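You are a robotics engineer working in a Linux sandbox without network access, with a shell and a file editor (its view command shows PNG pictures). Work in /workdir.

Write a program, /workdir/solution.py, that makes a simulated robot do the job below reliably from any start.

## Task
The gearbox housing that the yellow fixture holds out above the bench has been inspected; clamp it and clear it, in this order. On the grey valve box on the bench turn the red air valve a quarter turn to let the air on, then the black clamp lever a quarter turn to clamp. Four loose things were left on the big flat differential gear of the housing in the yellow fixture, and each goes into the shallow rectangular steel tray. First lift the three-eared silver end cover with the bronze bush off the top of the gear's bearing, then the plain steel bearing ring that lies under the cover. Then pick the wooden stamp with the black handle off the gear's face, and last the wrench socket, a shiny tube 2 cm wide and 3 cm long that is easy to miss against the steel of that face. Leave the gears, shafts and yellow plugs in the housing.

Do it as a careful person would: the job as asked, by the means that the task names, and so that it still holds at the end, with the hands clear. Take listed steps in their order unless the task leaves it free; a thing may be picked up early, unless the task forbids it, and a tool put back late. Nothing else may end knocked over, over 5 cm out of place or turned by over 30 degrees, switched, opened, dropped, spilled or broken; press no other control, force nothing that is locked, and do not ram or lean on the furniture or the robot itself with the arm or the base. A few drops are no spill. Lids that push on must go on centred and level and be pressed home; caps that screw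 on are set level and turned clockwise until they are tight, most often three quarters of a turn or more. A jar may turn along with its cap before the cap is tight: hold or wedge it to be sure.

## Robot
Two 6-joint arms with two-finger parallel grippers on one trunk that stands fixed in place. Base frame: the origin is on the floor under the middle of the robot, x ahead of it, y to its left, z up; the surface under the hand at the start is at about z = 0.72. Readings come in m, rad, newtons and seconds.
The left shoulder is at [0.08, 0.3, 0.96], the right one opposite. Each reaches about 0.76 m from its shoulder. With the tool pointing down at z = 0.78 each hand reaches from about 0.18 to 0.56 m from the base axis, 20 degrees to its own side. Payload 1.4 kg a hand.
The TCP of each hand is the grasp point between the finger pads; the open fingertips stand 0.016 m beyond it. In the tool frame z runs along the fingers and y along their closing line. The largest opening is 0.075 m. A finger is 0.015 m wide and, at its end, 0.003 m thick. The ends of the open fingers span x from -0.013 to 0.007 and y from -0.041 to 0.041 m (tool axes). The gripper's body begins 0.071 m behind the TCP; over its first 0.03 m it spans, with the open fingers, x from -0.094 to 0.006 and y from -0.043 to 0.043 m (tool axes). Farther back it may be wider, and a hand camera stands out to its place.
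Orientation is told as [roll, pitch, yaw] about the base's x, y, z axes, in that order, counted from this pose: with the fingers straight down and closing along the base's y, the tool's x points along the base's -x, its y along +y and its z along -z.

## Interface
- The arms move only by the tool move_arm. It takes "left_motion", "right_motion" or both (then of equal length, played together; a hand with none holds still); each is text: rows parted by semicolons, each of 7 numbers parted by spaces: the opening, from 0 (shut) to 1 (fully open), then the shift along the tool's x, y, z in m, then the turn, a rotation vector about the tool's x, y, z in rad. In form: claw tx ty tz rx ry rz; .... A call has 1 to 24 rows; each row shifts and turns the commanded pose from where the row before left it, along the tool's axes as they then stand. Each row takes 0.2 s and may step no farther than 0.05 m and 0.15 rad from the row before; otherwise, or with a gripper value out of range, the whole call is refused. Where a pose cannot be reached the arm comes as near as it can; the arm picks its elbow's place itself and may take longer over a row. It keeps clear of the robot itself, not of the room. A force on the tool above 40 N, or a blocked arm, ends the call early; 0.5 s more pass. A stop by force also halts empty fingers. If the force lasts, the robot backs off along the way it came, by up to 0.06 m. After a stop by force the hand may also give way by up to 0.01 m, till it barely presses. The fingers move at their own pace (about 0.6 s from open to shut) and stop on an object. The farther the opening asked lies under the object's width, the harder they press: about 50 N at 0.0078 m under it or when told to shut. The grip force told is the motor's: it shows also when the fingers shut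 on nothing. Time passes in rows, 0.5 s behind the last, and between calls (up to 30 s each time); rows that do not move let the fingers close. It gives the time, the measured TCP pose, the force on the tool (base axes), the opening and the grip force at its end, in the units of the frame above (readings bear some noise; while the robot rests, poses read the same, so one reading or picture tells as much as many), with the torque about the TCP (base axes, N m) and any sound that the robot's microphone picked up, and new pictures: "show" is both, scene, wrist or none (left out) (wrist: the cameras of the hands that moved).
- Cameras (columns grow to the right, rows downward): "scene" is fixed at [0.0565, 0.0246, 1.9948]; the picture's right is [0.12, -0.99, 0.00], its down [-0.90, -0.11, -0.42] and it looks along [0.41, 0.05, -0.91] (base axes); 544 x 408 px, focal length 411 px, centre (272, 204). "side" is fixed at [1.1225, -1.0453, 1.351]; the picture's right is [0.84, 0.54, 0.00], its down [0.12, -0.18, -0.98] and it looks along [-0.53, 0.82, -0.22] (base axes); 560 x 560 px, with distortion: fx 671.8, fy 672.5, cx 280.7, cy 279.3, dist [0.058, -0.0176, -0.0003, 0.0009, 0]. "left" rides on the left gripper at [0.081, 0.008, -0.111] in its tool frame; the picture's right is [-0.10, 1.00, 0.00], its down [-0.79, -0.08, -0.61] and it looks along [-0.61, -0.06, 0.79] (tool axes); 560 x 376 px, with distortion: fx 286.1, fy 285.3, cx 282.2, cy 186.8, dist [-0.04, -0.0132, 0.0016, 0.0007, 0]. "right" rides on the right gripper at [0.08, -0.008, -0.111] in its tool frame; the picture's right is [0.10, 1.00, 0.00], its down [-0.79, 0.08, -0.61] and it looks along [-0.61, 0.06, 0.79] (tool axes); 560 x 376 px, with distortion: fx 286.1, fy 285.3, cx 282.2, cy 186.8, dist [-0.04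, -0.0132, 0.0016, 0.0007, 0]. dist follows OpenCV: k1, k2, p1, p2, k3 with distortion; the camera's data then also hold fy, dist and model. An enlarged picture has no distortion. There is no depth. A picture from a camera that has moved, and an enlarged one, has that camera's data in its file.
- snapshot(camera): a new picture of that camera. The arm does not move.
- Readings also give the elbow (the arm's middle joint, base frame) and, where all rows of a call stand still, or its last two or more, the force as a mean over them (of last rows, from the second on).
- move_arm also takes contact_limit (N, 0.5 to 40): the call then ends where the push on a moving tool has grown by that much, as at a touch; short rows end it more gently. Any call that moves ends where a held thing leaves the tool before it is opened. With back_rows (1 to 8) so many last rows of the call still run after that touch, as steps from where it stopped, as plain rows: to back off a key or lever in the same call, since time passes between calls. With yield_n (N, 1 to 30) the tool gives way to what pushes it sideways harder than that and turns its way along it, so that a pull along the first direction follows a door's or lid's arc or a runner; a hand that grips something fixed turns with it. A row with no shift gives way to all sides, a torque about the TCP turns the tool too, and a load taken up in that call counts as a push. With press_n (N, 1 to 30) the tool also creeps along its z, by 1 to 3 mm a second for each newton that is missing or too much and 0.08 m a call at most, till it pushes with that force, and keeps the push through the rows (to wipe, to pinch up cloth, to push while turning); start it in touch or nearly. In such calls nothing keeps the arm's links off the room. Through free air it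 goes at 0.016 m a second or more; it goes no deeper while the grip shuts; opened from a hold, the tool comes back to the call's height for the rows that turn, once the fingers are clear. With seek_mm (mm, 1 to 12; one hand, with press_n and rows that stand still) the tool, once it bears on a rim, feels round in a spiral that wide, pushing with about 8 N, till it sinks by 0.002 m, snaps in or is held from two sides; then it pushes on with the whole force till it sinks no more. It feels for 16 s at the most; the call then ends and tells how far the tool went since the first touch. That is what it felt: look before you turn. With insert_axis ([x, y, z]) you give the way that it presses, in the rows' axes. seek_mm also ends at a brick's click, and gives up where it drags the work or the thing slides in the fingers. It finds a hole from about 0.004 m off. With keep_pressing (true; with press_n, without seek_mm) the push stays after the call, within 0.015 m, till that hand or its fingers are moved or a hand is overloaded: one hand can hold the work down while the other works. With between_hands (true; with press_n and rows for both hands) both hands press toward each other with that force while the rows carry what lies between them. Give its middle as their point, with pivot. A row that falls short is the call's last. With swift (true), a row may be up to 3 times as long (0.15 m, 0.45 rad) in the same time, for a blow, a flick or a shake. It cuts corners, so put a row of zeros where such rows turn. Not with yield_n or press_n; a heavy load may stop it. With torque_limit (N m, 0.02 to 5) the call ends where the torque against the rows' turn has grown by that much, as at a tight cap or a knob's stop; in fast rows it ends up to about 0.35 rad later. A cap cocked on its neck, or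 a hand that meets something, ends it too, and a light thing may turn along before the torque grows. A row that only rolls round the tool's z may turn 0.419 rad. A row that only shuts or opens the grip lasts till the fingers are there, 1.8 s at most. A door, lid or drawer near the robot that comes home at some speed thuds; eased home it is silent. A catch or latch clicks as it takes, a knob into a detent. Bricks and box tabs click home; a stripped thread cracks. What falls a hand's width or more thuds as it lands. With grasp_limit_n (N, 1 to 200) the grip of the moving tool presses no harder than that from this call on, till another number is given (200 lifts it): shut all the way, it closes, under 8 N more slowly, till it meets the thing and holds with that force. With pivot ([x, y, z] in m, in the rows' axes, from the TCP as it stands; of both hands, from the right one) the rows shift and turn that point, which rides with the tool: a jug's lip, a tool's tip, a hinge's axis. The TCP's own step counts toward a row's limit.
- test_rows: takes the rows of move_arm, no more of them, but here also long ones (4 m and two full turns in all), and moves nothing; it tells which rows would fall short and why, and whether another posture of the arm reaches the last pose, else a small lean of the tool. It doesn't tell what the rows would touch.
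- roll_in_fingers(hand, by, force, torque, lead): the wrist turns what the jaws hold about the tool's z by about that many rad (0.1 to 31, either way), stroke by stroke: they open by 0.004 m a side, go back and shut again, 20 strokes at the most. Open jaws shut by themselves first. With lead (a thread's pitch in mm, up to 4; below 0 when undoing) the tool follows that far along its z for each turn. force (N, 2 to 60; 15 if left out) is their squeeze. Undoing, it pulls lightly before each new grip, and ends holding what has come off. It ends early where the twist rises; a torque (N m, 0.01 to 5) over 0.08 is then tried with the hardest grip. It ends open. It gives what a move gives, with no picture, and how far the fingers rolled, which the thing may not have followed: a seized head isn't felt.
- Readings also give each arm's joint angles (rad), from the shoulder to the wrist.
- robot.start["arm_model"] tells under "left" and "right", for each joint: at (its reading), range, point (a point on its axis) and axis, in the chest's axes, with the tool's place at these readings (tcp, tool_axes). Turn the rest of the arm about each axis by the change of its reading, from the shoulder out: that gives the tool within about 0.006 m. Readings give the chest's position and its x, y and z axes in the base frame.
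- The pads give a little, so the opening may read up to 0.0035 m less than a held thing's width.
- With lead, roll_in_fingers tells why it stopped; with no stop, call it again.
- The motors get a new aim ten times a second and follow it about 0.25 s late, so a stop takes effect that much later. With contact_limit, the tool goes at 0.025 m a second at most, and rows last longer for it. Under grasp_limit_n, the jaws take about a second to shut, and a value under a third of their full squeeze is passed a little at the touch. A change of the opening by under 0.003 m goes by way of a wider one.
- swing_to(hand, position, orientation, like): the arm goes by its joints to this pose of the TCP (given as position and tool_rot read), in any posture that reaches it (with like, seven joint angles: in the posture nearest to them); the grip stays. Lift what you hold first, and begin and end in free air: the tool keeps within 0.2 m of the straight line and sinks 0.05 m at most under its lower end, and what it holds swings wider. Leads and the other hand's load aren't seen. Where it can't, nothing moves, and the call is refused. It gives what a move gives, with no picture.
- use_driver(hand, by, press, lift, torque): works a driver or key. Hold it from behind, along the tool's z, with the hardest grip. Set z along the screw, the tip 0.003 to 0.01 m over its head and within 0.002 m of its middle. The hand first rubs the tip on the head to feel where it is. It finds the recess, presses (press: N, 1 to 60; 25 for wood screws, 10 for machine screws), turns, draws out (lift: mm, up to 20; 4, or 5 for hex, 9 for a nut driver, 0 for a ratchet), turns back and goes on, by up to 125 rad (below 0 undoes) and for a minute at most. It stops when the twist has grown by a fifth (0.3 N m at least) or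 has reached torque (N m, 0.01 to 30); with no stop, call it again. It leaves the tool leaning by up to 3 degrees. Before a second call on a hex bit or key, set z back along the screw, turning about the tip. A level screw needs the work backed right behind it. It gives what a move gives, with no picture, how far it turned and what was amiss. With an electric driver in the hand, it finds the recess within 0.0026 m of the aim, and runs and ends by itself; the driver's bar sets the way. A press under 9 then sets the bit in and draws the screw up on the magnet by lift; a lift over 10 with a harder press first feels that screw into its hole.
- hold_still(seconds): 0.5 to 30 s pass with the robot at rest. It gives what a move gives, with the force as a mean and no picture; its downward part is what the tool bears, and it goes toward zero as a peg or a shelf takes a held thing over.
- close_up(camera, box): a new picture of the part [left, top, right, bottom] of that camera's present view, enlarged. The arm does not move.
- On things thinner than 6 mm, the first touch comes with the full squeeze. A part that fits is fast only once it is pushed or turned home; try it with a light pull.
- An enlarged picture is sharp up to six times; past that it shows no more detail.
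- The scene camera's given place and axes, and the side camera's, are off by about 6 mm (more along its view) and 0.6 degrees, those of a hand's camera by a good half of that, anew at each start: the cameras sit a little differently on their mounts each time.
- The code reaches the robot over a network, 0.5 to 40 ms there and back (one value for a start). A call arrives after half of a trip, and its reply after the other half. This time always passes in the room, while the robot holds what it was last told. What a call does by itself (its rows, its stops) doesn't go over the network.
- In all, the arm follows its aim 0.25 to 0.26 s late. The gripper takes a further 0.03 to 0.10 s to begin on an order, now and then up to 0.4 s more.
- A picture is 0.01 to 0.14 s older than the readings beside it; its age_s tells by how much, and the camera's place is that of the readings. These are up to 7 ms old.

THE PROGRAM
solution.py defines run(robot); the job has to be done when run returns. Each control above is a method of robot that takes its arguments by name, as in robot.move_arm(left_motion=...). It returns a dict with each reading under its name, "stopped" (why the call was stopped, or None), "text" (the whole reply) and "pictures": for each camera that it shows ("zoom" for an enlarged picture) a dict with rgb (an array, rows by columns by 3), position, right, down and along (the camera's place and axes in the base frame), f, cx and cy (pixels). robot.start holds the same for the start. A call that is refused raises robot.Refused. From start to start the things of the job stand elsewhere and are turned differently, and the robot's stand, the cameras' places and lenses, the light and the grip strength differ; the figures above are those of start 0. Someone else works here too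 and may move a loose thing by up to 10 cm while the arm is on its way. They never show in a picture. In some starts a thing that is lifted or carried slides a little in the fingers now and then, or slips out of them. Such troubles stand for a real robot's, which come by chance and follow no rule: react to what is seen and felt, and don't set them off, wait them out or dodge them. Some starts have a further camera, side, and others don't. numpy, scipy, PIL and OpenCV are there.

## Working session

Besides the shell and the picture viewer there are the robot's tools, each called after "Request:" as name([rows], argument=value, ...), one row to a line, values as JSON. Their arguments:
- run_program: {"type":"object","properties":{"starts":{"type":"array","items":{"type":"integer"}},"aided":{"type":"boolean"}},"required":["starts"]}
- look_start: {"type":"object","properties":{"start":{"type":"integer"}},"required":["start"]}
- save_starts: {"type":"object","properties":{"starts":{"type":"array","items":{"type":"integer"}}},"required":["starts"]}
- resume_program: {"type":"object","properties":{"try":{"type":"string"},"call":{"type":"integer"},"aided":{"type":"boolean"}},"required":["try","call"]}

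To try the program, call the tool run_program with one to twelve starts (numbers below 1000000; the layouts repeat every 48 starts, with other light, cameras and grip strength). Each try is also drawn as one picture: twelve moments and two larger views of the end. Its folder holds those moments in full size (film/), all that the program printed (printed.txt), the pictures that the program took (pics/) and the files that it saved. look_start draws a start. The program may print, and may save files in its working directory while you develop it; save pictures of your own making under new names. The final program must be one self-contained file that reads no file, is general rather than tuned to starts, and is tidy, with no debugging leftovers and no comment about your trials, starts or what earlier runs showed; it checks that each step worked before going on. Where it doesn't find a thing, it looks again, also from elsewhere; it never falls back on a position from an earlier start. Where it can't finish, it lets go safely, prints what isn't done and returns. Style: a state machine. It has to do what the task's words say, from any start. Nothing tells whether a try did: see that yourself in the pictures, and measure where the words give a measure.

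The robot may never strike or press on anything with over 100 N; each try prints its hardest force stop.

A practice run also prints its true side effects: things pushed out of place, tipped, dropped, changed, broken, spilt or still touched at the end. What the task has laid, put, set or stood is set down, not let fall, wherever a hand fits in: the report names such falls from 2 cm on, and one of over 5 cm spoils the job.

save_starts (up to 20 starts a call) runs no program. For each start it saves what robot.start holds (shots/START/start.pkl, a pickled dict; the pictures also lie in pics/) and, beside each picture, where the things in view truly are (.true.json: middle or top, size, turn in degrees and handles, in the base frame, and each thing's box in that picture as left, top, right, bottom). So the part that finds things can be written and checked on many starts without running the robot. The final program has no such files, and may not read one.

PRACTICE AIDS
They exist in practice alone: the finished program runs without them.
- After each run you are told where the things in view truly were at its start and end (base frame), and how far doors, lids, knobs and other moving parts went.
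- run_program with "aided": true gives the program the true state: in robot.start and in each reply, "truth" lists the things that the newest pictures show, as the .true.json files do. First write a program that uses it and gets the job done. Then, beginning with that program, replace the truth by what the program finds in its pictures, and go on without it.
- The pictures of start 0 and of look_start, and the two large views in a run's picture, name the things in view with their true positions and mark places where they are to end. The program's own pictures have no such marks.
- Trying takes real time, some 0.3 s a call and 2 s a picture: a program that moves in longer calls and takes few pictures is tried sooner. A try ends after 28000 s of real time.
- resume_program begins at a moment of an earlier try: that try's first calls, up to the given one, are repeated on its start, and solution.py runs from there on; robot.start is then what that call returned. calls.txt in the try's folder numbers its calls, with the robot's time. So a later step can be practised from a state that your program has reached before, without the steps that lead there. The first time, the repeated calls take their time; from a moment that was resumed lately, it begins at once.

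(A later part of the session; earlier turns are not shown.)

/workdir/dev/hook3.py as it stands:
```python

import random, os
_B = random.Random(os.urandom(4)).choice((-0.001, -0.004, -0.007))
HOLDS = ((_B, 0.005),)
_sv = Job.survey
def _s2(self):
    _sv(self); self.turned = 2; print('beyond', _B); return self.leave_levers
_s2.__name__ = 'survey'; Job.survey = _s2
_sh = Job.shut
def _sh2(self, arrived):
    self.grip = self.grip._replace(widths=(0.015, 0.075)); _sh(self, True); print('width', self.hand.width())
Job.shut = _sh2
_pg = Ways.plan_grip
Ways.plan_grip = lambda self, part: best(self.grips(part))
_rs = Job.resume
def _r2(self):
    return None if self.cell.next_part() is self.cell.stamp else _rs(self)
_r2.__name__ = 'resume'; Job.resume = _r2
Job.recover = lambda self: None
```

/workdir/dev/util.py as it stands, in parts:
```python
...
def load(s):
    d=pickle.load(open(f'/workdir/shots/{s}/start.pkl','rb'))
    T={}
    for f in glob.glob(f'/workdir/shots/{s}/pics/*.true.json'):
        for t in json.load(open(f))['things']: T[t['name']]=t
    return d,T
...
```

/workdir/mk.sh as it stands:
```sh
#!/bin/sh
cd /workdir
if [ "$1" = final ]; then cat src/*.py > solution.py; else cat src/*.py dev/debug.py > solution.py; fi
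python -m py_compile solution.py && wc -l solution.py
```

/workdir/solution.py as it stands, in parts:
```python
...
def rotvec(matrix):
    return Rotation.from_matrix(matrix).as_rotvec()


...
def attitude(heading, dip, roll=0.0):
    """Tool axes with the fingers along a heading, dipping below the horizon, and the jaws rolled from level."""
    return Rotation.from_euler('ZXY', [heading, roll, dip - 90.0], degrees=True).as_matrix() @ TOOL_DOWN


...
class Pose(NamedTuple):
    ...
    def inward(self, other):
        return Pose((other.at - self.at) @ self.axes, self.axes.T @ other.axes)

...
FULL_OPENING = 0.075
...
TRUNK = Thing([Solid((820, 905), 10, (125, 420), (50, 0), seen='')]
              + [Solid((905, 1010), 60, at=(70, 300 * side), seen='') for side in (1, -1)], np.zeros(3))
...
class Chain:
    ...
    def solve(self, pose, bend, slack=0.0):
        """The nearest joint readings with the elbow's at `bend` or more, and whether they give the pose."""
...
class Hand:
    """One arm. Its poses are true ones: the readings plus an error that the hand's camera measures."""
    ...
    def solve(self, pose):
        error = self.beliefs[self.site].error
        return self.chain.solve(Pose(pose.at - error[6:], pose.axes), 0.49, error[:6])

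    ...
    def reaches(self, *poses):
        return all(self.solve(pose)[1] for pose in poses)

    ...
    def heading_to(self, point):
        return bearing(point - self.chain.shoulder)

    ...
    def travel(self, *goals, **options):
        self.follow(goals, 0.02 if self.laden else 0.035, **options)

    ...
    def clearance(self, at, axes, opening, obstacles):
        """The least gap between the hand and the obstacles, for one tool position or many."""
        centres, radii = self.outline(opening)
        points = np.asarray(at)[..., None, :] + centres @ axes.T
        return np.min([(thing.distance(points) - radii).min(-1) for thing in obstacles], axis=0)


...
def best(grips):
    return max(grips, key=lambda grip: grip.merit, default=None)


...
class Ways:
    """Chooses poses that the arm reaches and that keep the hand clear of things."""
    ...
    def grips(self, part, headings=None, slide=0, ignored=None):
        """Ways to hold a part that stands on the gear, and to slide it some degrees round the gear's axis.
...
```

```bash
cd /workdir; python - <<'E'
s=open('dev/hook3.py').read()
s=s.replace("HOLDS = ((_B, 0.005),)\n","")
s=s.replace("Ways.plan_grip = lambda self, part: best(self.grips(part))","""def _pg2(self, part):
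    global HOLDS
    HOLDS = ((_B, 0.0),) if part is self.cell.ring else ((0.008, 0.006),)
    return best(self.grips(part))
Ways.plan_grip = _pg2""")
s=s.replace("choice((-0.001, -0.004, -0.007))","uniform(-0.009, -0.001)")
open('dev/hook3.py','w').write(s)
E
./mk.sh; cat dev/hook3.py >> solution.py; cat src/10_geometry.py | sed -n 1,135p; python -c "
import pickle;s=pickle.load(open('shots/0/start.pkl','rb'));print(s['arm_model']['left']['range'],s['arm_model']['left']['point'],s['arm_model']['left']['tcp'])"
```

```text
1854 solution.py
"""Turns the air valve and the clamp lever, then clears four loose parts off the gear into the steel tray.

Things are found by fitting outlines of their shapes to the pictures. The joints are too soft to trust their readings,
so each hand measures its own error by looking at the things that it is about to work on."""
import collections
import contextlib
import copy
import math
import re
from dataclasses import dataclass, field
from itertools import islice, product
from typing import NamedTuple

import cv2
import numpy as np
from scipy.spatial.transform import Rotation

UP = np.array([0.0, 0.0, 1.0])
TOOL_DOWN = np.diag([-1.0, 1.0, -1.0])
WRIST = np.array([-0.045, 0.0, -0.24])  # in the tool's axes
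KNUCKLE = np.array([-0.09, 0.0, -0.17])  # the wrist's motor, which stands out ahead of steep fingers


# ---------------------------------------------------------------- geometry

def rot(vector):
    return cv2.Rodrigues(np.asarray(vector, float))[0]


def rotvec(matrix):
    return Rotation.from_matrix(matrix).as_rotvec()


def level(angle):
    """The level unit vector at a heading in degrees."""
    return np.array([math.cos(math.radians(angle)), math.sin(math.radians(angle)), 0.0])


def bearing(vector):
    return math.degrees(math.atan2(vector[1], vector[0]))


def wrap(angle):
    return (angle + 180.0) % 360.0 - 180.0


def spin(angle):
    return rot(UP * math.radians(angle))


def attitude(heading, dip, roll=0.0):
    """Tool axes with the fingers along a heading, dipping below the horizon, and the jaws rolled from level."""
    return Rotation.from_euler('ZXY', [heading, roll, dip - 90.0], degrees=True).as_matrix() @ TOOL_DOWN


def angles_of(axes):
    """The heading, dip and roll of tool axes."""
    heading, roll, pitch = Rotation.from_matrix(axes @ TOOL_DOWN).as_euler('ZXY', degrees=True)
    return heading, pitch + 90.0, roll


def squared(axes):
    """The rotation nearest to rounded axes."""
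    u, _, vt = np.linalg.svd(axes)
    return u @ vt


class Pose(NamedTuple):
    at: np.ndarray
    axes: np.ndarray

    def point(self, local):
        return self.at + self.axes @ local

    def outward(self, local):
        return Pose(self.point(local.at), self.axes @ local.axes)

    def inward(self, other):
        return Pose((other.at - self.at) @ self.axes, self.axes.T @ other.axes)

    def moved(self, back=0.0, up=0.0):
        """Drawn back level, away from where the fingers point, and raised."""
        return Pose(self.at - level(angles_of(self.axes)[0]) * back + UP * up, self.axes)

    def backed(self, distance):
        """Drawn back along the fingers."""
        return Pose(self.at - self.axes[:, 2] * distance, self.axes)

    def tipped(self, angle):
        """With the fingers turned up about the wrist."""
        turn = rot([0.0, -math.radians(angle), 0.0])
        return self.outward(Pose(WRIST - turn @ WRIST, turn))

    def swung(self, centre, angle):
        return Pose(centre + spin(angle) @ (self.at - centre), spin(angle) @ self.axes)


def sample_line(line, spacing):
    """Evenly spaced points of a polyline, each with a second point a little farther on."""
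    run = np.r_[0, np.cumsum(np.linalg.norm(np.diff(line, axis=0), axis=1))]
    count = max(1, round(run[-1] / spacing))
    steps = (np.arange(count)[:, None] + 0.5) * run[-1] / count + [0.0, 3e-4]
    return np.stack([np.interp(steps, run, line[:, k]) for k in range(3)], -1)


class Solid:
    """An upright prism or cone, in millimetres: a rectangle grown by a radius that may taper from foot to top.

    `seen` names the edges that show in pictures: foot, top, sides."""

    def __init__(self, z, radius=0.0, half=(0, 0), at=(0, 0), seen='fts', tint=None, filled=True, turn=0,
                 arc=(0, 360), bore=0.0):
        self.z, self.radius, self.bore, self.half, self.at = (np.broadcast_to(pair, 2) / 1000.0
                                                              for pair in (z, radius, bore, half, at))
        self.seen, self.tint, self.filled, self.axes = seen, tint, filled, spin(turn)[:2, :2]
        self.middle = np.r_[self.at, self.z.mean()]
        angles = np.radians(np.linspace(*arc, 73) + 0.01)
        rays = np.stack([np.cos(angles), np.sin(angles)], 1)
        self.loops = [np.c_[(np.sign(rays) * self.half + size * rays) @ self.axes.T + self.at, np.full(73, height)]
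                      for sizes in (self.radius, self.bore)[:1 + self.bore.any()]
                      for size, height in zip(sizes, self.z)]

    def edges(self, eye, spacing):
        foot, top = self.loops[:2]
        shown = [line for line, key in zip(self.loops, 'ftft') if key in self.seen]
        if 's' in self.seen:
            sight, middle = foot + top - 2 * eye, self.middle - eye
            spread = sight @ np.cross(middle, UP) / (sight @ middle)
            shown += [np.array([foot[i], top[i]]) for i in (spread.argmin(), spread.argmax())]
        return np.concatenate([sample_line(line, spacing) for line in shown])

    def distance(self, points):
        flat = np.abs((points[..., :2] - self.at) @ self.axes) - self.half
        x, y, z = flat[..., 0], flat[..., 1], points[..., 2]
        out = np.hypot(np.maximum(x, 0), np.maximum(y, 0)) + np.minimum(np.maximum(x, y), 0)
[[-2.58309, 3.01942], [-1.53589, 2.05949], [0.0, 0.0], [0.03491, 3.05433], [-1.53589, 1.53589], [0.03491, 3.10669], [-2.05949, 2.05949]] [[0.06, 0.3, -0.0409], [0.08, 0.2999, 0.0], [0.08, 0.2999, 0.0], [0.1159, 0.2997, 0.2615], [0.3493, 0.2984, 0.1659], [0.3893, 0.2983, 0.0921], [0.35, 0.2983, 0.0566]] [0.3068, 0.2981, -0.0747]
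```

Request:
run_program(starts=[0,7,9,11,13], aided=true)

```text
start 0: the program ran to its end; ended at 58 s after 40 calls; force stops 0; side effects: none; picture: runs/063_start0/film.png
truly, at the start (base frame, m): red air valve middle [0.58, -0.146, 0.794], turned to 0.0 degrees (shut 0.0, open 90.0); black clamp lever middle [0.596, -0.255, 0.794], turned to 90.0 degrees (shut 0.0, open 90.0); bearing end cover middle [0.63, 0.246, 1.227], turned -90.0 degrees; steel drip tray middle [0.365, -0.03, 0.732], turned -38.0 degrees; bearing outer ring middle [0.627, 0.249, 1.209], turned -90.0 degrees; inspection stamp middle [0.558, 0.208, 1.195], turned -59.0 degrees; socket middle [0.565, 0.29, 1.175], turned -90.0 degrees; taper roller bearing middle [0.56, 0.31, 0.735], turned -90.0 degrees; taper roller bearing middle [0.56, 0.23, 0.735], turned -60.0 degrees; taper roller bearing middle [0.56, 0.15, 0.735], turned -30.0 degrees; blue parts tray middle [0.61, 0.19, 0.729], turned -90.0 degrees; plugs drawer middle [0.386, -0.07, 0.597], slid to 0.0 (shut 0.0, open 0.36); taper roller bearing middle [0.56, 0.07, 0.735], turned 0.0 degrees; bolts drawer middle [0.386, -0.57, 0.597], slid to 0.0 (shut 0.0, open 0.36); differential gear middle [0.627, 0.249, 1.111], turned -39.0 degrees; gauge plunger middle [0.64, -0.63, 0.801], slid to -0.0 (shut 0.0, open 0.037)
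truly, at the end (base frame, m): red air valve middle [0.58, -0.146, 0.794], turned to 0.0 degrees (shut 0.0, open 90.0); black clamp lever middle [0.596, -0.255, 0.794], turned to 90.0 degrees (shut 0.0, open 90.0); bearing end cover middle [0.379, 0.267, 0.73], turned -86.0 degrees; steel drip tray middle [0.365, -0.03, 0.732], turned -38.0 degrees; bearing outer ring middle [0.627, 0.249, 1.209], turned -90.0 degrees; inspection stamp middle [0.558, 0.208, 1.195], turned -59.0 degrees; socket middle [0.565, 0.29, 1.175], turned -90.0 degrees; differential gear middle [0.627, 0.249, 1.111], turned -39.0 degrees; bronze bush middle [0.379, 0.267, 0.741], slid to -0.0 (shut 0.0, open 0.011); short-pinion output shaft middle [0.682, 0.135, 1.082], turned -22.0 degrees; taper roller bearing middle [0.56, 0.31, 0.735], turned -90.0 degrees; taper roller bearing middle [0.56, 0.23, 0.735], turned -60.0 degrees; taper roller bearing middle [0.56, 0.15, 0.735], turned -30.0 degrees; gearbox housing middle [0.706, 0.218, 1.061], turned -39.0 degrees; wide-gear output shaft middle [0.758, 0.261, 1.079], turned -5.0 degrees; blue parts tray middle [0.61, 0.19, 0.729], turned -90.0 degrees
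truly, parts that move: red air valve turns from 0 (shut) to 90 (open) degrees: 0 at the start, 0 to 0 on the way, 0 at the end; black clamp lever turns from 0 (shut) to 90 (open) degrees: 90 at the start, 90 to 90 on the way, 90 at the end; plugs drawer slides from 0 (shut) to 360 (open) mm: 0 at the start, 0 to 0 on the way, 0 at the end; bolts drawer slides from 0 (shut) to 360 (open) mm: 0 at the start, 0 to 0 on the way, 0 at the end; gauge plunger slides from 0 (shut) to 37 (open) mm: -0 at the start, -0 to -0 on the way, -0 at the end; gauge lifting lever turns from 0 (shut) to 60 (open) degrees: -0 at the start, -0 to -0 on the way, -0 at the end; bronze bush slides from 0 (shut) to 11 (open) mm: 0 at the start, 0 to 0 on the way, -0 at the end; yellow clamp jaw slides from -3 (shut) to 40 (open) mm: 0.7 at the start, 0.7 to 0.7 on the way, 0.7 at the end
beyond -0.0017802830439116561
width 0.0289
Setback: the left arm stopped in row 16 (left hand): the held thing left the tool; the commanded pose is now the measured one.
Not done: the end cover, the bearing ring, the stamp, the socket.
[ 58.4] END real 55

start 7: the program ran to its end; ended at 61 s after 41 calls; force stops 0; side effects: end cover on the floor; picture: runs/063_start7/film.png
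truly, at the start (base frame, m): red air valve middle [0.58, -0.046, 0.794], turned to 0.0 degrees (shut 0.0, open 90.0); black clamp lever middle [0.596, -0.155, 0.794], turned to 90.0 degrees (shut 0.0, open 90.0); bearing end cover middle [0.63, 0.346, 1.227], turned -90.0 degrees; steel drip tray middle [0.338, -0.014, 0.732], turned -109.0 degrees; bearing outer ring middle [0.627, 0.349, 1.209], turned -90.0 degrees; inspection stamp middle [0.558, 0.308, 1.195], turned -59.0 degrees; socket middle [0.565, 0.39, 1.175], turned -90.0 degrees; taper roller bearing middle [0.56, 0.33, 0.735], turned -60.0 degrees; taper roller bearing middle [0.56, 0.25, 0.735], turned -30.0 degrees; taper roller bearing middle [0.56, 0.41, 0.735], turned -90.0 degrees; taper roller bearing middle [0.56, 0.17, 0.735], turned 0.0 degrees; gauge power key middle [0.628, -0.53, 0.855], slid to -0.0 (shut 0.0, open 0.002); bolts drawer middle [0.386, -0.47, 0.597], slid to 0.0 (shut 0.0, open 0.36); blue parts tray middle [0.61, 0.29, 0.729], turned -90.0 degrees; gauge plunger middle [0.64, -0.53, 0.801], slid to -0.0 (shut 0.0, open 0.037); gauge lifting lever middle [0.645, -0.574, 0.858], turned to -0.0 degrees (shut 0.0, open 60.0)
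truly, at the end (base frame, m): red air valve middle [0.58, -0.046, 0.794], turned to 0.0 degrees (shut 0.0, open 90.0); black clamp lever middle [0.596, -0.155, 0.794], turned to 90.0 degrees (shut 0.0, open 90.0); bearing end cover middle [0.281, 0.071, 0.066], turned 139.0 degrees; steel drip tray middle [0.338, -0.014, 0.732], turned -109.0 degrees; bearing outer ring middle [0.627, 0.349, 1.209], turned -90.0 degrees; inspection stamp middle [0.558, 0.308, 1.195], turned -59.0 degrees; socket middle [0.565, 0.39, 1.175], turned -90.0 degrees; differential gear middle [0.627, 0.349, 1.111], turned -39.0 degrees; taper roller bearing middle [0.56, 0.25, 0.735], turned -30.0 degrees; short-pinion output shaft middle [0.682, 0.235, 1.082], turned -22.0 degrees; taper roller bearing middle [0.56, 0.33, 0.735], turned -60.0 degrees; taper roller bearing middle [0.56, 0.17, 0.735], turned 0.0 degrees; taper roller bearing middle [0.56, 0.41, 0.735], turned -90.0 degrees; blue parts tray middle [0.61, 0.29, 0.729], turned -90.0 degrees; gauge power key middle [0.628, -0.53, 0.855], slid to -0.0 (shut 0.0, open 0.002); gearbox housing middle [0.706, 0.318, 1.061], turned -39.0 degrees
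truly, parts that move: red air valve turns from 0 (shut) to 90 (open) degrees: 0 at the start, 0 to 0 on the way, 0 at the end; black clamp lever turns from 0 (shut) to 90 (open) degrees: 90 at the start, 90 to 90 on the way, 90 at the end; gauge power key slides from 0 (shut) to 2 (open) mm: -0 at the start, -0 to -0 on the way, -0 at the end; bolts drawer slides from 0 (shut) to 360 (open) mm: 0 at the start, 0 to 0 on the way, 0 at the end; gauge plunger slides from 0 (shut) to 37 (open) mm: -0 at the start, -0 to -0 on the way, -0 at the end; gauge lifting lever turns from 0 (shut) to 60 (open) degrees: -0 at the start, -0 to -0 on the way, -0 at the end; plugs drawer slides from 0 (shut) to 360 (open) mm: 0 at the start, 0 to 0 on the way, 0 at the end; bronze bush slides from 0 (shut) to 11 (open) mm: 0 at the start, 0 to 0 on the way, -0 at the end
beyond -0.0034702540321227653
width 0.0288
Setback: the left arm stopped in row 20 (left hand): the held thing left the tool; the commanded pose is now the measured one.
Not done: the end cover, the bearing ring, the stamp, the socket.
[ 60.9] END real 59

start 9: the program ran to its end; ended at 140 s after 94 calls; force stops 0; side effects: none; picture: runs/063_start9/film.png
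truly, at the start (base frame, m): red air valve middle [0.58, -0.096, 0.794], turned to 0.0 degrees (shut 0.0, open 90.0); black clamp lever middle [0.596, -0.205, 0.794], turned to 90.0 degrees (shut 0.0, open 90.0); bearing end cover middle [0.63, 0.296, 1.227], turned -90.0 degrees; steel drip tray middle [0.362, -0.097, 0.732], turned -71.0 degrees; bearing outer ring middle [0.627, 0.299, 1.209], turned -90.0 degrees; inspection stamp middle [0.558, 0.258, 1.195], turned -59.0 degrees; socket middle [0.565, 0.34, 1.175], turned -90.0 degrees; taper roller bearing middle [0.56, 0.28, 0.735], turned -60.0 degrees; taper roller bearing middle [0.56, 0.36, 0.735], turned -90.0 degrees; taper roller bearing middle [0.56, 0.2, 0.735], turned -30.0 degrees; taper roller bearing middle [0.56, 0.12, 0.735], turned 0.0 degrees; blue parts tray middle [0.61, 0.24, 0.729], turned -90.0 degrees; bolts drawer middle [0.386, -0.52, 0.597], slid to 0.0 (shut 0.0, open 0.36); gauge power key middle [0.628, -0.58, 0.855], slid to -0.0 (shut 0.0, open 0.002); gauge plunger middle [0.64, -0.58, 0.801], slid to -0.0 (shut 0.0, open 0.037); differential gear middle [0.627, 0.299, 1.111], turned -39.0 degrees
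truly, at the end (base frame, m): red air valve middle [0.58, -0.096, 0.794], turned to 0.0 degrees (shut 0.0, open 90.0); black clamp lever middle [0.596, -0.205, 0.794], turned to 90.0 degrees (shut 0.0, open 90.0); bearing end cover middle [0.402, -0.1, 0.734], turned -142.0 degrees; steel drip tray middle [0.362, -0.097, 0.732], turned -71.0 degrees; bearing outer ring middle [0.307, -0.087, 0.732], turned -148.0 degrees; inspection stamp middle [0.558, 0.258, 1.195], turned -59.0 degrees; socket middle [0.565, 0.34, 1.175], turned -90.0 degrees; bronze bush middle [0.402, -0.1, 0.745], slid to 0.0 (shut 0.0, open 0.011); plugs drawer middle [0.386, -0.02, 0.597], slid to 0.0 (shut 0.0, open 0.36); taper roller bearing middle [0.56, 0.12, 0.735], turned 0.0 degrees; taper roller bearing middle [0.56, 0.2, 0.735], turned -30.0 degrees; gauge power key middle [0.628, -0.58, 0.855], slid to -0.0 (shut 0.0, open 0.002); gauge lifting lever middle [0.645, -0.624, 0.858], turned to -0.0 degrees (shut 0.0, open 60.0); bolts drawer middle [0.386, -0.52, 0.597], slid to 0.0 (shut 0.0, open 0.36); gauge plunger middle [0.64, -0.58, 0.801], slid to -0.0 (shut 0.0, open 0.037); taper roller bearing middle [0.56, 0.28, 0.735], turned -60.0 degrees
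truly, parts that move: red air valve turns from 0 (shut) to 90 (open) degrees: 0 at the start, 0 to 0 on the way, 0 at the end; black clamp lever turns from 0 (shut) to 90 (open) degrees: 90 at the start, 90 to 90 on the way, 90 at the end; bolts drawer slides from 0 (shut) to 360 (open) mm: 0 at the start, 0 to 0 on the way, 0 at the end; gauge power key slides from 0 (shut) to 2 (open) mm: -0 at the start, -0 to -0 on the way, -0 at the end; gauge plunger slides from 0 (shut) to 37 (open) mm: -0 at the start, -0 to -0 on the way, -0 at the end; gauge lifting lever turns from 0 (shut) to 60 (open) degrees: -0 at the start, -0 to -0 on the way, -0 at the end; bronze bush slides from 0 (shut) to 11 (open) mm: 0 at the start, 0 to 0 on the way, 0 at the end; plugs drawer slides from 0 (shut) to 360 (open) mm: 0 at the start, 0 to 0 on the way, 0 at the end
beyond -0.00445574984845114
width 0.0288
width 0.0675
Not done: the stamp, the socket.
[139.0] END real 126

start 11: the program ran to its end; ended at 124 s after 84 calls; force stops 0; side effects: bearing cup was dropped, not set down; picture: runs/063_start11/film.png
truly, at the start (base frame, m): red air valve middle [0.58, -0.096, 0.794], turned to 0.0 degrees (shut 0.0, open 90.0); black clamp lever middle [0.596, -0.205, 0.794], turned to 90.0 degrees (shut 0.0, open 90.0); bearing end cover middle [0.63, 0.296, 1.227], turned -90.0 degrees; steel drip tray middle [0.361, -0.131, 0.732], turned 41.0 degrees; bearing outer ring middle [0.627, 0.299, 1.209], turned -90.0 degrees; inspection stamp middle [0.558, 0.258, 1.195], turned -59.0 degrees; socket middle [0.565, 0.34, 1.175], turned -90.0 degrees; taper roller bearing middle [0.56, 0.28, 0.735], turned -60.0 degrees; taper roller bearing middle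 [0.56, 0.36, 0.735], turned -90.0 degrees; taper roller bearing middle [0.56, 0.2, 0.735], turned -30.0 degrees; taper roller bearing middle [0.56, 0.12, 0.735], turned 0.0 degrees; blue parts tray middle [0.61, 0.24, 0.729], turned -90.0 degrees; bolts drawer middle [0.386, -0.52, 0.597], slid to 0.0 (shut 0.0, open 0.36); gauge power key middle [0.628, -0.58, 0.855], slid to -0.0 (shut 0.0, open 0.002); gauge plunger middle [0.64, -0.58, 0.801], slid to -0.0 (shut 0.0, open 0.037); differential gear middle [0.627, 0.299, 1.111], turned -39.0 degrees
truly, at the end (base frame, m): red air valve middle [0.58, -0.096, 0.794], turned to 0.0 degrees (shut 0.0, open 90.0); black clamp lever middle [0.596, -0.205, 0.794], turned to 90.0 degrees (shut 0.0, open 90.0); bearing end cover middle [0.369, -0.168, 0.734], turned -142.0 degrees; steel drip tray middle [0.361, -0.131, 0.732], turned 41.0 degrees; bearing outer ring middle [0.638, 0.324, 0.732], turned 159.0 degrees; inspection stamp middle [0.558, 0.258, 1.195], turned -59.0 degrees; socket middle [0.565, 0.34, 1.175], turned -90.0 degrees; differential gear middle [0.627, 0.299, 1.111], turned -39.0 degrees; short-pinion output shaft middle [0.682, 0.185, 1.082], turned -22.0 degrees; gauge power key middle [0.628, -0.58, 0.855], slid to -0.0 (shut 0.0, open 0.002); gearbox housing middle [0.706, 0.268, 1.061], turned -39.0 degrees; bolts drawer middle [0.386, -0.52, 0.597], slid to 0.0 (shut 0.0, open 0.36); wide-gear output shaft middle [0.758, 0.311, 1.079], turned -5.0 degrees; gauge plunger middle [0.64, -0.58, 0.801], slid to -0.0 (shut 0.0, open 0.037); yellow dust plug middle [0.743, 0.103, 1.151], turned -66.0 degrees; input shaft middle [0.786, 0.223, 1.125], turned 12.0 degrees
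truly, parts that move: red air valve turns from 0 (shut) to 90 (open) degrees: 0 at the start, 0 to 0 on the way, 0 at the end; black clamp lever turns from 0 (shut) to 90 (open) degrees: 90 at the start, 90 to 90 on the way, 90 at the end; bolts drawer slides from 0 (shut) to 360 (open) mm: 0 at the start, 0 to 0 on the way, 0 at the end; gauge power key slides from 0 (shut) to 2 (open) mm: -0 at the start, -0 to -0 on the way, -0 at the end; gauge plunger slides from 0 (shut) to 37 (open) mm: -0 at the start, -0 to -0 on the way, -0 at the end; gauge lifting lever turns from 0 (shut) to 60 (open) degrees: -0 at the start, -0 to -0 on the way, -0 at the end; bronze bush slides from 0 (shut) to 11 (open) mm: 0 at the start, 0 to 0 on the way, 0 at the end; plugs drawer slides from 0 (shut) to 360 (open) mm: 0 at the start, 0 to 0 on the way, 0 at the end
beyond -0.005017344801005797
width 0.0286
width 0.0652
Setback: the left arm stopped in row 11 (left hand): the held thing left the tool; the commanded pose is now the measured one.
Not done: the bearing ring, the stamp, the socket.
[124.2] END real 114

start 13: the program ran to its end; ended at 139 s after 100 calls; force stops 0; side effects: none; picture: runs/063_start13/film.png
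truly, at the start (base frame, m): red air valve middle [0.58, -0.096, 0.794], turned to 0.0 degrees (shut 0.0, open 90.0); black clamp lever middle [0.596, -0.205, 0.794], turned to 90.0 degrees (shut 0.0, open 90.0); bearing end cover middle [0.63, 0.296, 1.227], turned -90.0 degrees; steel drip tray middle [0.349, 0.079, 0.732], turned 150.0 degrees; bearing outer ring middle [0.627, 0.299, 1.209], turned -90.0 degrees; inspection stamp middle [0.558, 0.258, 1.195], turned -59.0 degrees; socket middle [0.565, 0.34, 1.175], turned -90.0 degrees; taper roller bearing middle [0.56, 0.28, 0.735], turned -60.0 degrees; taper roller bearing middle [0.56, 0.36, 0.735], turned -90.0 degrees; taper roller bearing middle [0.56, 0.2, 0.735], turned -30.0 degrees; taper roller bearing middle [0.56, 0.12, 0.735], turned 0.0 degrees; blue parts tray middle [0.61, 0.24, 0.729], turned -90.0 degrees; bolts drawer middle [0.386, -0.52, 0.597], slid to 0.0 (shut 0.0, open 0.36); gauge power key middle [0.628, -0.58, 0.855], slid to -0.0 (shut 0.0, open 0.002); gauge plunger middle [0.64, -0.58, 0.801], slid to -0.0 (shut 0.0, open 0.037); differential gear middle [0.627, 0.299, 1.111], turned -39.0 degrees
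truly, at the end (base frame, m): red air valve middle [0.58, -0.096, 0.794], turned to 0.0 degrees (shut 0.0, open 90.0); black clamp lever middle [0.596, -0.205, 0.794], turned to 90.0 degrees (shut 0.0, open 90.0); bearing end cover middle [0.34, 0.038, 0.734], turned -142.0 degrees; steel drip tray middle [0.349, 0.079, 0.732], turned 150.0 degrees; bearing outer ring middle [0.338, 0.14, 0.732], turned -86.0 degrees; inspection stamp middle [0.558, 0.258, 1.195], turned -59.0 degrees; socket middle [0.565, 0.34, 1.175], turned -90.0 degrees; bronze bush middle [0.34, 0.038, 0.745], slid to 0.0 (shut 0.0, open 0.011); taper roller bearing middle [0.56, 0.12, 0.735], turned 0.0 degrees; taper roller bearing middle [0.56, 0.2, 0.735], turned -30.0 degrees; plugs drawer middle [0.386, -0.02, 0.597], slid to 0.0 (shut 0.0, open 0.36); taper roller bearing middle [0.56, 0.28, 0.735], turned -60.0 degrees; blue parts tray middle [0.61, 0.24, 0.729], turned -90.0 degrees; taper roller bearing middle [0.56, 0.36, 0.735], turned -90.0 degrees; bolts drawer middle [0.386, -0.52, 0.597], slid to 0.0 (shut 0.0, open 0.36); gauge lifting lever middle [0.645, -0.624, 0.858], turned to -0.0 degrees (shut 0.0, open 60.0)
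truly, parts that move: red air valve turns from 0 (shut) to 90 (open) degrees: 0 at the start, 0 to 0 on the way, 0 at the end; black clamp lever turns from 0 (shut) to 90 (open) degrees: 90 at the start, 90 to 90 on the way, 90 at the end; bolts drawer slides from 0 (shut) to 360 (open) mm: 0 at the start, 0 to 0 on the way, 0 at the end; gauge power key slides from 0 (shut) to 2 (open) mm: -0 at the start, -0 to -0 on the way, -0 at the end; gauge plunger slides from 0 (shut) to 37 (open) mm: -0 at the start, -0 to -0 on the way, -0 at the end; gauge lifting lever turns from 0 (shut) to 60 (open) degrees: -0 at the start, -0 to -0 on the way, -0 at the end; bronze bush slides from 0 (shut) to 11 (open) mm: 0 at the start, 0 to 0 on the way, 0 at the end; plugs drawer slides from 0 (shut) to 360 (open) mm: 0 at the start, 0 to 0 on the way, 0 at the end
beyond -0.003055954760570241
width 0.0286
width 0.0681
Setback: the way is beyond the reach of the left arm.
Not done: the bearing ring, the stamp, the socket.
[138.7] END real 128
```

```bash
cd /workdir; for d in runs/063_*; do echo "${d#runs/} $(head -1 $d/printed.txt)"; grep -B1 "jaws 0.0" $d/log.txt | grep aim | cut -c1-150; done; tail -22 runs/063_start13/log.txt | cut -c1-260; tail -11 runs/063_start13/moves.txt | cut -c1-200; echo; awk '/STATE lay_down bearing/{c++} c==1||c==2' runs/060_start19/log.txt | cut -c1-260
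```

```text
063_start0 beyond -0.0017802830439116561
[ 44.5]   aim [ 639.3  252.5 1252.2] from [-3.4  0.7 -7.8] to [-2.3  0.5  1.2] dip 13.8 F [-4.8  1.8 -4.3]
063_start11 beyond -0.005017344801005797
[ 46.5]   aim [ 622.8  290.8 1252.2] from [-3.1 -1.1 -7.2] to [-0.7  0.4 -0.7] dip 13.9 F [ 3.5 -0.5  3.9]
[113.2]   aim [ 609.7  302.8 1208.7] from [-0.5  0.1 -8.7] to [ 1.6 -1.3  0.7] dip 16.3 F [-4.1 -1.5 -4.1]
063_start13 beyond -0.003055954760570241
[ 45.6]   aim [ 640.5  288.6 1252.2] from [-0.6 -0.4 -9.3] to [ 1.6  0.2 -2.4] dip 13.9 F [-4.6  0.1 -5.2]
[106.4]   aim [ 629.5  299.4 1209.1] from [-4.6  1.2 -6.3] to [-5.5  1.9  4.2] dip 17.6 F [4.8 0.9 3.3]
063_start7 beyond -0.0034702540321227653
[ 47.4]   aim [ 618.   353.7 1251.7] from [-1.9 -0.6 -7. ] to [-0.9  0.3  1.4] dip 12.1 F [ 4.1 -0.2  3.6]
063_start9 beyond -0.00445574984845114
[ 44.5]   aim [ 626.4  296.1 1251.7] from [-2.1 -0.2 -7.5] to [-1.7  0.4 -0.6] dip 11.6 F [-3.4 -1.  -2. ]
[106.5]   aim [ 614.3  307.9 1208.7] from [-2.7  3.3 -4.6] to [-2.7  2.3  0.8] dip 15.7 F [-2.9 -0.7 -2.7]
[121.7]   move [347.4 130.5 822.2] dip 48 miss [ 7.2 -5.9 -1.1] lag [ 5.7 -6.1  5.3] w 68.1 elbow 2.738
[121.7]     TRUTH bearing outer ring [334. 141. 817.] -87.0 tilt 30 [0.787, 0.847]
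[121.7]   register tray 31 e 0.55 off [ 18.3  -1.5 -11.2] [-0.5  4.9  0.9] change [ 0.1 -3.6 -2.9] [-0.6  0.2 -0.9] q [-0.2  0.2 -1.6  6.3 -0.4 -0.2] [28.1 -8.5 -3.5]
[121.7]   seek steel drip tray [] at [363.7  67.6 720. ] yaw -30 moved [-0.   0.2  0. ] e 0.71 t 0.00
[124.3]   move [347.4 130.5 802.2] dip 48 miss [-1.4  2.7 -2.4] lag [ 4.4 -3.2  3. ] w 68.1 elbow 2.742
[125.6]   move [347.4 130.5 787.4] dip 48 miss [-1.8  0.7 -0.6] lag [ 2.7 -2.6  2.2] w 68.1 elbow 2.766
[127.1]   move [347.4 130.5 759.4] dip 48 miss [ 0.7  0.1 -0.5] lag [ 3.5 -2.5  1.7] w 68.1 elbow 2.787
[128.6]   move [347.4 130.5 736.2] dip 48 miss [ 2.7 -1.8 -1.7] lag [ 2.6 -1.8 -1.5] w 68.5 elbow 2.794
[129.9]   jaws 1.0 0.0752 F [-1.4  0.1  2.9]
[132.1]   move [335.2 136.1 789.1] dip 48 miss [-1.9  0.  -0.3] lag [-1.9 -0.1 -0.4] w 75.2 elbow 2.813
[133.0]   move [329.2 138.8 822.2] dip 48 miss [ 4.1 -3.1  4. ] lag [ 2.1 -3.2  3.8] w 75.2 elbow 2.806
[133.0] STATE check_laid bearing ring real 124
[133.7]   STOP rm can: row 1 (row 1: the arm would meet the robot's body; short by 0.004 m and 0.035 rad)
[134.4]   STOP rm can: row 1 (row 1: the arm would meet the robot's body; short by 0.005 m and 0.052 rad)
[135.2]   STOP rm can: row 1 (row 1: the arm would meet the robot's body; short by 0.005 m and 0.052 rad)
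[135.9]   STOP rm can: row 1 (row 1: the arm would meet the robot's body; short by 0.005 m and 0.052 rad)
[136.6]   STOP rm can: row 1 (row 1: the arm would meet the robot's body; short by 0.005 m and 0.052 rad)
[137.3]   STOP rm can: row 1 (row 1: the arm would meet the robot's body; short by 0.005 m and 0.052 rad)
[138.0]   STOP rm can: row 1 (row 1: the arm would meet the robot's body; short by 0.005 m and 0.052 rad)
[138.7]   STOP rm can: row 1 (row 1: the arm would meet the robot's body; short by 0.005 m and 0.052 rad)
[138.7] TROUBLE the way is beyond the reach of the left arm
[138.7] END real 128
[129.9] left 3 cmd [328.2 133.1 751. ] read-cmd [-2.5  1.5  1.6] [0.1 0.3 0. ] F [-1.4  0.1  2.9] T [0.0, 0.08, 0.0] w 75.2 [0.6, 0.44, 0.0, 2.79, -0.9, 1.7, 0.13] []
[132.1] left 8 cmd [316.4 138.2 801.6] read-cmd [1.9 0.1 0.4] [-0.1 -0.2 -0.1] F [ 2.7 -0.9 -3.4] T [-0.04, -0.02, -0.01] w 75.2 [0.61, 0.1, 0.0, 2.81, -0.58, 1.7, 0.14] []
[133.0] left 2 cmd [309.1 140.4 833.1] read-cmd [-2.1  3.2 -3.8] [ 0.3  0.4 -0.5] F [ 1.   0.9 -3.6] T [-0.07, -0.06, -0.05] w 75.2 [0.62, -0.11, 0.0, 2.81, -0.35, 1.7, 0.14] []
[133.7] left 8 cmd [308.  142.8 831.1] read-cmd [0. 0. 0.] [0. 0. 0.] F [ 1.5  0.7 -3.3] T [-0.03, -0.05, -0.03] w 75.2 [0.62, -0.12, 0.0, 2.79, -0.32, 1.7, 0.14] ["left hand out of reach, approached 
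[134.4] left 8 cmd [308.  142.7 831. ] read-cmd [0. 0. 0.] [0. 0. 0.] F [ 1.4  0.2 -1.4] T [-0.02, -0.01, -0.02] w 75.2 [0.62, -0.12, 0.0, 2.79, -0.32, 1.7, 0.14] ["left hand out of reach, approached 
[135.2] left 8 cmd [308.  142.7 831.1] read-cmd [0. 0. 0.] [0. 0. 0.] F [ 1.5  0.7 -2.4] T [-0.02, -0.05, -0.06] w 75.2 [0.62, -0.12, 0.0, 2.79, -0.32, 1.7, 0.14] ["left hand out of reach, approached 
[135.9] left 8 cmd [308.  142.7 831.1] read-cmd [0. 0. 0.] [0. 0. 0.] F [ 1.  -0.1 -2.1] T [-0.01, -0.01, -0.05] w 75.2 [0.62, -0.12, 0.0, 2.79, -0.32, 1.7, 0.14] ["left hand out of reach, approached 
[136.6] left 8 cmd [308.1 142.7 831.1] read-cmd [0. 0. 0.] [0. 0. 0.] F [ 1.4  1.2 -3.4] T [-0.02, -0.02, -0.05] w 75.2 [0.62, -0.12, 0.0, 2.79, -0.32, 1.7, 0.14] ["left hand out of reach, approached 
[137.3] left 8 cmd [308.1 142.6 831.2] read-cmd [0. 0. 0.] [0. 0. 0.] F [ 0.2 -0.3 -1. ] T [0.0, -0.02, -0.04] w 75.2 [0.62, -0.12, 0.0, 2.79, -0.32, 1.7, 0.14] ["left hand out of reach, approached as
[138.0] left 8 cmd [308.1 142.6 831.2] read-cmd [0. 0. 0.] [0. 0. 0.] F [ 0.5  0.3 -2. ] T [-0.04, -0.03, -0.02] w 75.2 [0.62, -0.12, 0.0, 2.79, -0.32, 1.7, 0.14] ["left hand out of reach, approached 
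[138.7] left 8 cmd [308.1 142.6 831.2] read-cmd [0. 0. 0.] [0. 0. 0.] F [ 1.   0.7 -2.4] T [0.0, -0.03, -0.01] w 75.2 [0.62, -0.12, 0.0, 2.79, -0.32, 1.7, 0.14] ["left hand out of reach, approached as

[254.0] STATE lay_down bearing ring real 540
[254.0]   plan_place [ 249.6 -337.6  741.3] [-81.  40.   0.] gap -5.5 local [ 42. -40.   4.]
[267.8]   move [ 279.5 -270.5  880. ] dip 64 miss [ 1.4 -3.  -6.8] lag [ 2.4 -1.1  1.1] w 67.8 elbow 2.569
[267.8]     TRUTH bearing outer ring [ 286. -272.  873.] -96.0 tilt 46 [0.833, 0.912]
[267.8]   register tray 41 e 0.67 off [-9.4  3.7 -0. ] [-1.4  1.8  2.4] change [ 0.4  1.5 -2.3] [0.4 0.1 0.3] q [-0.2 -0.  -0.2  2.5 -0.7  1.8] [0.4 1.9 1.9]
[267.8]   seek steel drip tray [] at [ 245.4 -289.2  720. ] yaw -40 moved [0.8 0.7 0. ] e 0.51 t 0.00
[274.4]   STOP rm can: row 22 (row 22: the arm would meet the robot's body; short by 0.003 m and 0.052 rad)
[275.3]   STOP rm can: row 2 (row 2: the arm would meet the robot's body; short by 0.003 m and 0.052 rad)
[276.2]   STOP rm can: row 2 (row 2: the arm would meet the robot's body; short by 0.002 m and 0.052 rad)
[277.1]   STOP rm can: row 2 (row 2: the arm would meet the robot's body; short by 0.003 m and 0.052 rad)
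[278.1]   STOP rm can: row 2 (row 2: the arm would meet the robot's body; short by 0.003 m and 0.052 rad)
[279.0]   STOP rm can: row 2 (row 2: the arm would meet the robot's body; short by 0.003 m and 0.052 rad)
[279.9]   STOP rm can: row 2 (row 2: the arm would meet the robot's body; short by 0.003 m and 0.052 rad)
[280.8]   STOP rm can: row 2 (row 2: the arm would meet the robot's body; short by 0.002 m and 0.052 rad)
[280.8] TROUBLE the way is beyond the reach of the right arm
[280.8] STATE recover bearing ring real 579
[281.9]   jaws 0.0 0.0678 F [-2.1 -1.3 -1. ]
[284.6]   move [ 244.3 -294.5  914.3] dip 49 miss [1.8 0.2 2.4] lag [1.8 0.2 2.5] w 67.0 elbow 2.573
[284.6] STATE carry bearing ring real 585
[292.6]   move [ 428.2 -303.7 1270. ] dip 29 miss [-0.1  1.2  7.1] lag [0.4 0.6 7.9] w 67.0 elbow 0.906
[292.6]     TRUTH bearing outer ring [ 438. -308. 1252.] -133.0 tilt 13 [1.233, 1.27]
[292.6]   seek steel drip tray [] at [ 258.2 -272.8  720. ] yaw -42 moved [13.6 17.1  0. ] e 0.32 t 0.00
[292.6]   seek steel drip tray [42] at [ 253.3 -281.7  720. ] yaw -41 moved [-4.9 -8.9  0. ] e 0.44 t 0.00
[296.6]   move [ 373.2 -126.3 1270. ] dip 29 miss [2.5 2.  1.5] lag [2.9 2.6 9.5] w 67.0 elbow 0.949
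[296.6]     TRUTH bearing outer ring [ 381. -132. 1257.] -104.0 tilt 12 [1.239, 1.274]
[296.6]   seek steel drip tray [] at [ 245.8 -287.6  720. ] yaw -41 moved [1.3 2.3 0. ] e 0.54 t 0.00
[296.6]     TRUTH bearing outer ring [ 381. -132. 1255.] -104.0 tilt 12 [1.237, 1.273]
[296.6]   seek steel drip tray [43] at [ 244.6 -290.1  720. ] yaw -40 moved [-1.2 -2.5  0. ] e 0.58 t 0.00
[296.6] STATE lay_down bearing ring real 608
[296.6]   plan_place [ 249.8 -337.8  741.3] [-81.1  40.    0. ] gap -5.4 local [ 42. -40.   4.]
[311.3]   move [ 279.6 -270.8  880. ] dip 64 miss [ -3.6  -2.  -10.5] lag [-0.6  0.7 -1.3] w 67.0 elbow 2.536
[311.3]     TRUTH bearing outer ring [ 291. -275.  880.] -98.0 tilt 45 [0.84, 0.919]
[311.3]   register tray 44 e 0.59 off [-9.3  4.   0.8] [-1.2  2.6  2.2] change [0.1 0.1 0.8] [ 0.2  0.8 -0.2] q [-0.1  0.3 -0.5  3.2 -0.1  1.5] [1.6 3.9 3.1]
[311.3]   seek steel drip tray [] at [ 244.3 -290.5  720. ] yaw -40 moved [-0.3 -0.4  0. ] e 0.52 t 0.00
[318.0]   STOP rm can: row 22 (row 22: the arm would meet the robot's body; short by 0.003 m and 0.052 rad)
[318.9]   STOP rm can: row 2 (row 2: the arm would meet the robot's body; short by 0.003 m and 0.052 rad)
[319.8]   STOP rm can: row 2 (row 2: the arm would meet the robot's body; short by 0.002 m and 0.052 rad)
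[320.7]   STOP rm can: row 2 (row 2: the arm would meet the robot's body; short by 0.003 m and 0.052 rad)
[321.6]   STOP rm can: row 2 (row 2: the arm would meet the robot's body; short by 0.003 m and 0.052 rad)
[322.6]   STOP rm can: row 2 (row 2: the arm would meet the robot's body; short by 0.003 m and 0.052 rad)
[323.5]   STOP rm can: row 2 (row 2: the arm would meet the robot's body; short by 0.002 m and 0.052 rad)
[324.4]   STOP rm can: row 2 (row 2: the arm would meet the robot's body; short by 0.002 m and 0.052 rad)
[324.4] TROUBLE the way is beyond the reach of the right arm
[324.4] STATE recover bearing ring real 652
[325.5]   jaws 0.0 0.0659 F [-0.4  0.2  0.9]
[328.2]   move [ 246.3 -296.2  915.3] dip 49 miss [3.  0.8 5.3] lag [3.1 0.7 5.4] w 65.9 elbow 2.59
[328.2] STATE carry bearing ring real 656
[336.1]   move [ 428.2 -303.7 1270. ] dip 30 miss [2.1 2.1 6.2] lag [2.2 1.3 6.8] w 65.8 elbow 0.878
[336.1]     TRUTH bearing outer ring [ 432. -310. 1254.] -137.0 tilt 13 [1.235, 1.273]
[336.1]   seek steel drip tray [] at [ 254.8 -275.5  720. ] yaw -41 moved [10.2 14.6  0. ] e 0.38 t 0.00
[336.1]   seek steel drip tray [45] at [ 253.1 -281.7  720. ] yaw -41 moved [-1.7 -6.2  0. ] e 0.46 t 0.00
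[339.8]   move [ 373.2 -126.3 1270. ] dip 30 miss [ 1.3  2.3 -0.7] lag [3.5 3.5 6.1] w 65.8 elbow 0.899
[339.8]     TRUTH bearing outer ring [ 378. -134. 1260.] -108.0 tilt 13 [1.242, 1.279]
[339.8]   seek steel drip tray [] at [ 245.5 -288.2  720. ] yaw -41 moved [0.9 2.  0. ] e 0.54 t 0.00
[339.8]   seek steel drip tray [46] at [ 245.3 -290.5  720. ] yaw -40 moved [-0.3 -2.3  0. ] e 0.60 t 0.00
```

```bash
cd /workdir; cat > exp/e_body.py <<'E'

import pickle, time
def run(robot):
    rng = np.random.default_rng(int(robot.start['left_position'][0] * 1e4)); out = []; t = time.time()
    for side in ('left', 'right'):
        hand = Hand(robot, side)
        hand.travel(Pose(np.array([0.38, hand.outward * 0.25, 0.92]), attitude(-10 * hand.outward, 60)))
        n = 0
        while n < 350 and time.time() - t < 900:
            at = rng.uniform([0.19, -0.15, 0.735], [0.42, 0.5, 0.89]) * [1, hand.outward, 1]
            pose = Pose(at, attitude(hand.heading_to(at) + rng.uniform(-90, 90), rng.uniform(28, 88)))
            claw = rng.choice([0.3, 1.0])
            c = hand.clearance(*pose, claw * FULL_OPENING, [TRUNK])
            if not -0.012 < c < 0.045 or not hand.reaches(pose): continue
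            row = hand.command.inward(pose)
            r = robot.test_rows(**{side + '_motion': ' '.join('%.5f' % v for v in (claw, *row.at, *rotvec(row.axes)))})
            out.append((side, pose.at, pose.axes, claw, c, r['text'], hand.solve(pose)[0])); n += 1
    pickle.dump(out, open('body.pkl', 'wb')); print(len(out), time.time() - t, list(r))
E
cat src/*.py exp/e_body.py > solution.py
```

```text
(no output)
```

Request:
run_program(starts=[4], aided=true)

```text
start 4: the program ran to its end; ended at 27 s after 702 calls; force stops 0; side effects: none; picture: runs/064_start4/film.png
truly, at the start (base frame, m): red air valve middle [0.63, -0.096, 0.794], turned to 0.0 degrees (shut 0.0, open 90.0); black clamp lever middle [0.646, -0.205, 0.794], turned to 90.0 degrees (shut 0.0, open 90.0); bearing end cover middle [0.68, 0.296, 1.227], turned -90.0 degrees; steel drip tray middle [0.426, -0.122, 0.732], turned -46.0 degrees; bearing outer ring middle [0.677, 0.299, 1.209], turned -90.0 degrees; inspection stamp middle [0.608, 0.258, 1.195], turned -59.0 degrees; socket middle [0.615, 0.34, 1.175], turned -90.0 degrees; taper roller bearing middle [0.61, 0.28, 0.735], turned -60.0 degrees; taper roller bearing middle [0.61, 0.36, 0.735], turned -90.0 degrees; taper roller bearing middle [0.61, 0.2, 0.735], turned -30.0 degrees; blue parts tray middle [0.66, 0.24, 0.729], turned -90.0 degrees; taper roller bearing middle [0.61, 0.12, 0.735], turned 0.0 degrees; differential gear middle [0.677, 0.299, 1.111], turned -39.0 degrees; gauge power key middle [0.678, -0.58, 0.855], slid to -0.0 (shut 0.0, open 0.002); short-pinion output shaft middle [0.732, 0.185, 1.082], turned -22.0 degrees; plugs drawer middle [0.436, -0.02, 0.597], slid to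 0.0 (shut 0.0, open 0.36)
truly, at the end (base frame, m): red air valve middle [0.63, -0.096, 0.794], turned to 0.0 degrees (shut 0.0, open 90.0); black clamp lever middle [0.646, -0.205, 0.794], turned to 90.0 degrees (shut 0.0, open 90.0); bearing end cover middle [0.68, 0.296, 1.227], turned -90.0 degrees; steel drip tray middle [0.426, -0.122, 0.732], turned -46.0 degrees; bearing outer ring middle [0.677, 0.299, 1.209], turned -90.0 degrees; inspection stamp middle [0.608, 0.258, 1.195], turned -59.0 degrees; socket middle [0.615, 0.34, 1.175], turned -90.0 degrees; taper roller bearing middle [0.61, 0.28, 0.735], turned -60.0 degrees; taper roller bearing middle [0.61, 0.2, 0.735], turned -30.0 degrees; taper roller bearing middle [0.61, 0.36, 0.735], turned -90.0 degrees; taper roller bearing middle [0.61, 0.12, 0.735], turned 0.0 degrees; blue parts tray middle [0.66, 0.24, 0.729], turned -90.0 degrees; differential gear middle [0.677, 0.299, 1.111], turned -39.0 degrees; short-pinion output shaft middle [0.732, 0.185, 1.082], turned -22.0 degrees; plugs drawer middle [0.436, -0.02, 0.597], slid to 0.0 (shut 0.0, open 0.36); bronze bush middle [0.68, 0.296, 1.238], slid to 0.0 (shut 0.0, open 0.011)
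truly, parts that move: red air valve turns from 0 (shut) to 90 (open) degrees: 0 at the start, 0 to 0 on the way, 0 at the end; black clamp lever turns from 0 (shut) to 90 (open) degrees: 90 at the start, 90 to 90 on the way, 90 at the end; gauge power key slides from 0 (shut) to 2 (open) mm: -0 at the start, -0 to -0 on the way, -0 at the end; plugs drawer slides from 0 (shut) to 360 (open) mm: 0 at the start, 0 to 0 on the way, 0 at the end; bronze bush slides from 0 (shut) to 11 (open) mm: 0 at the start, 0 to 0 on the way, 0 at the end
700 70.05186605453491 ['stopped', 'text', 'every row is in reach', 'truth', 'pictures']
```

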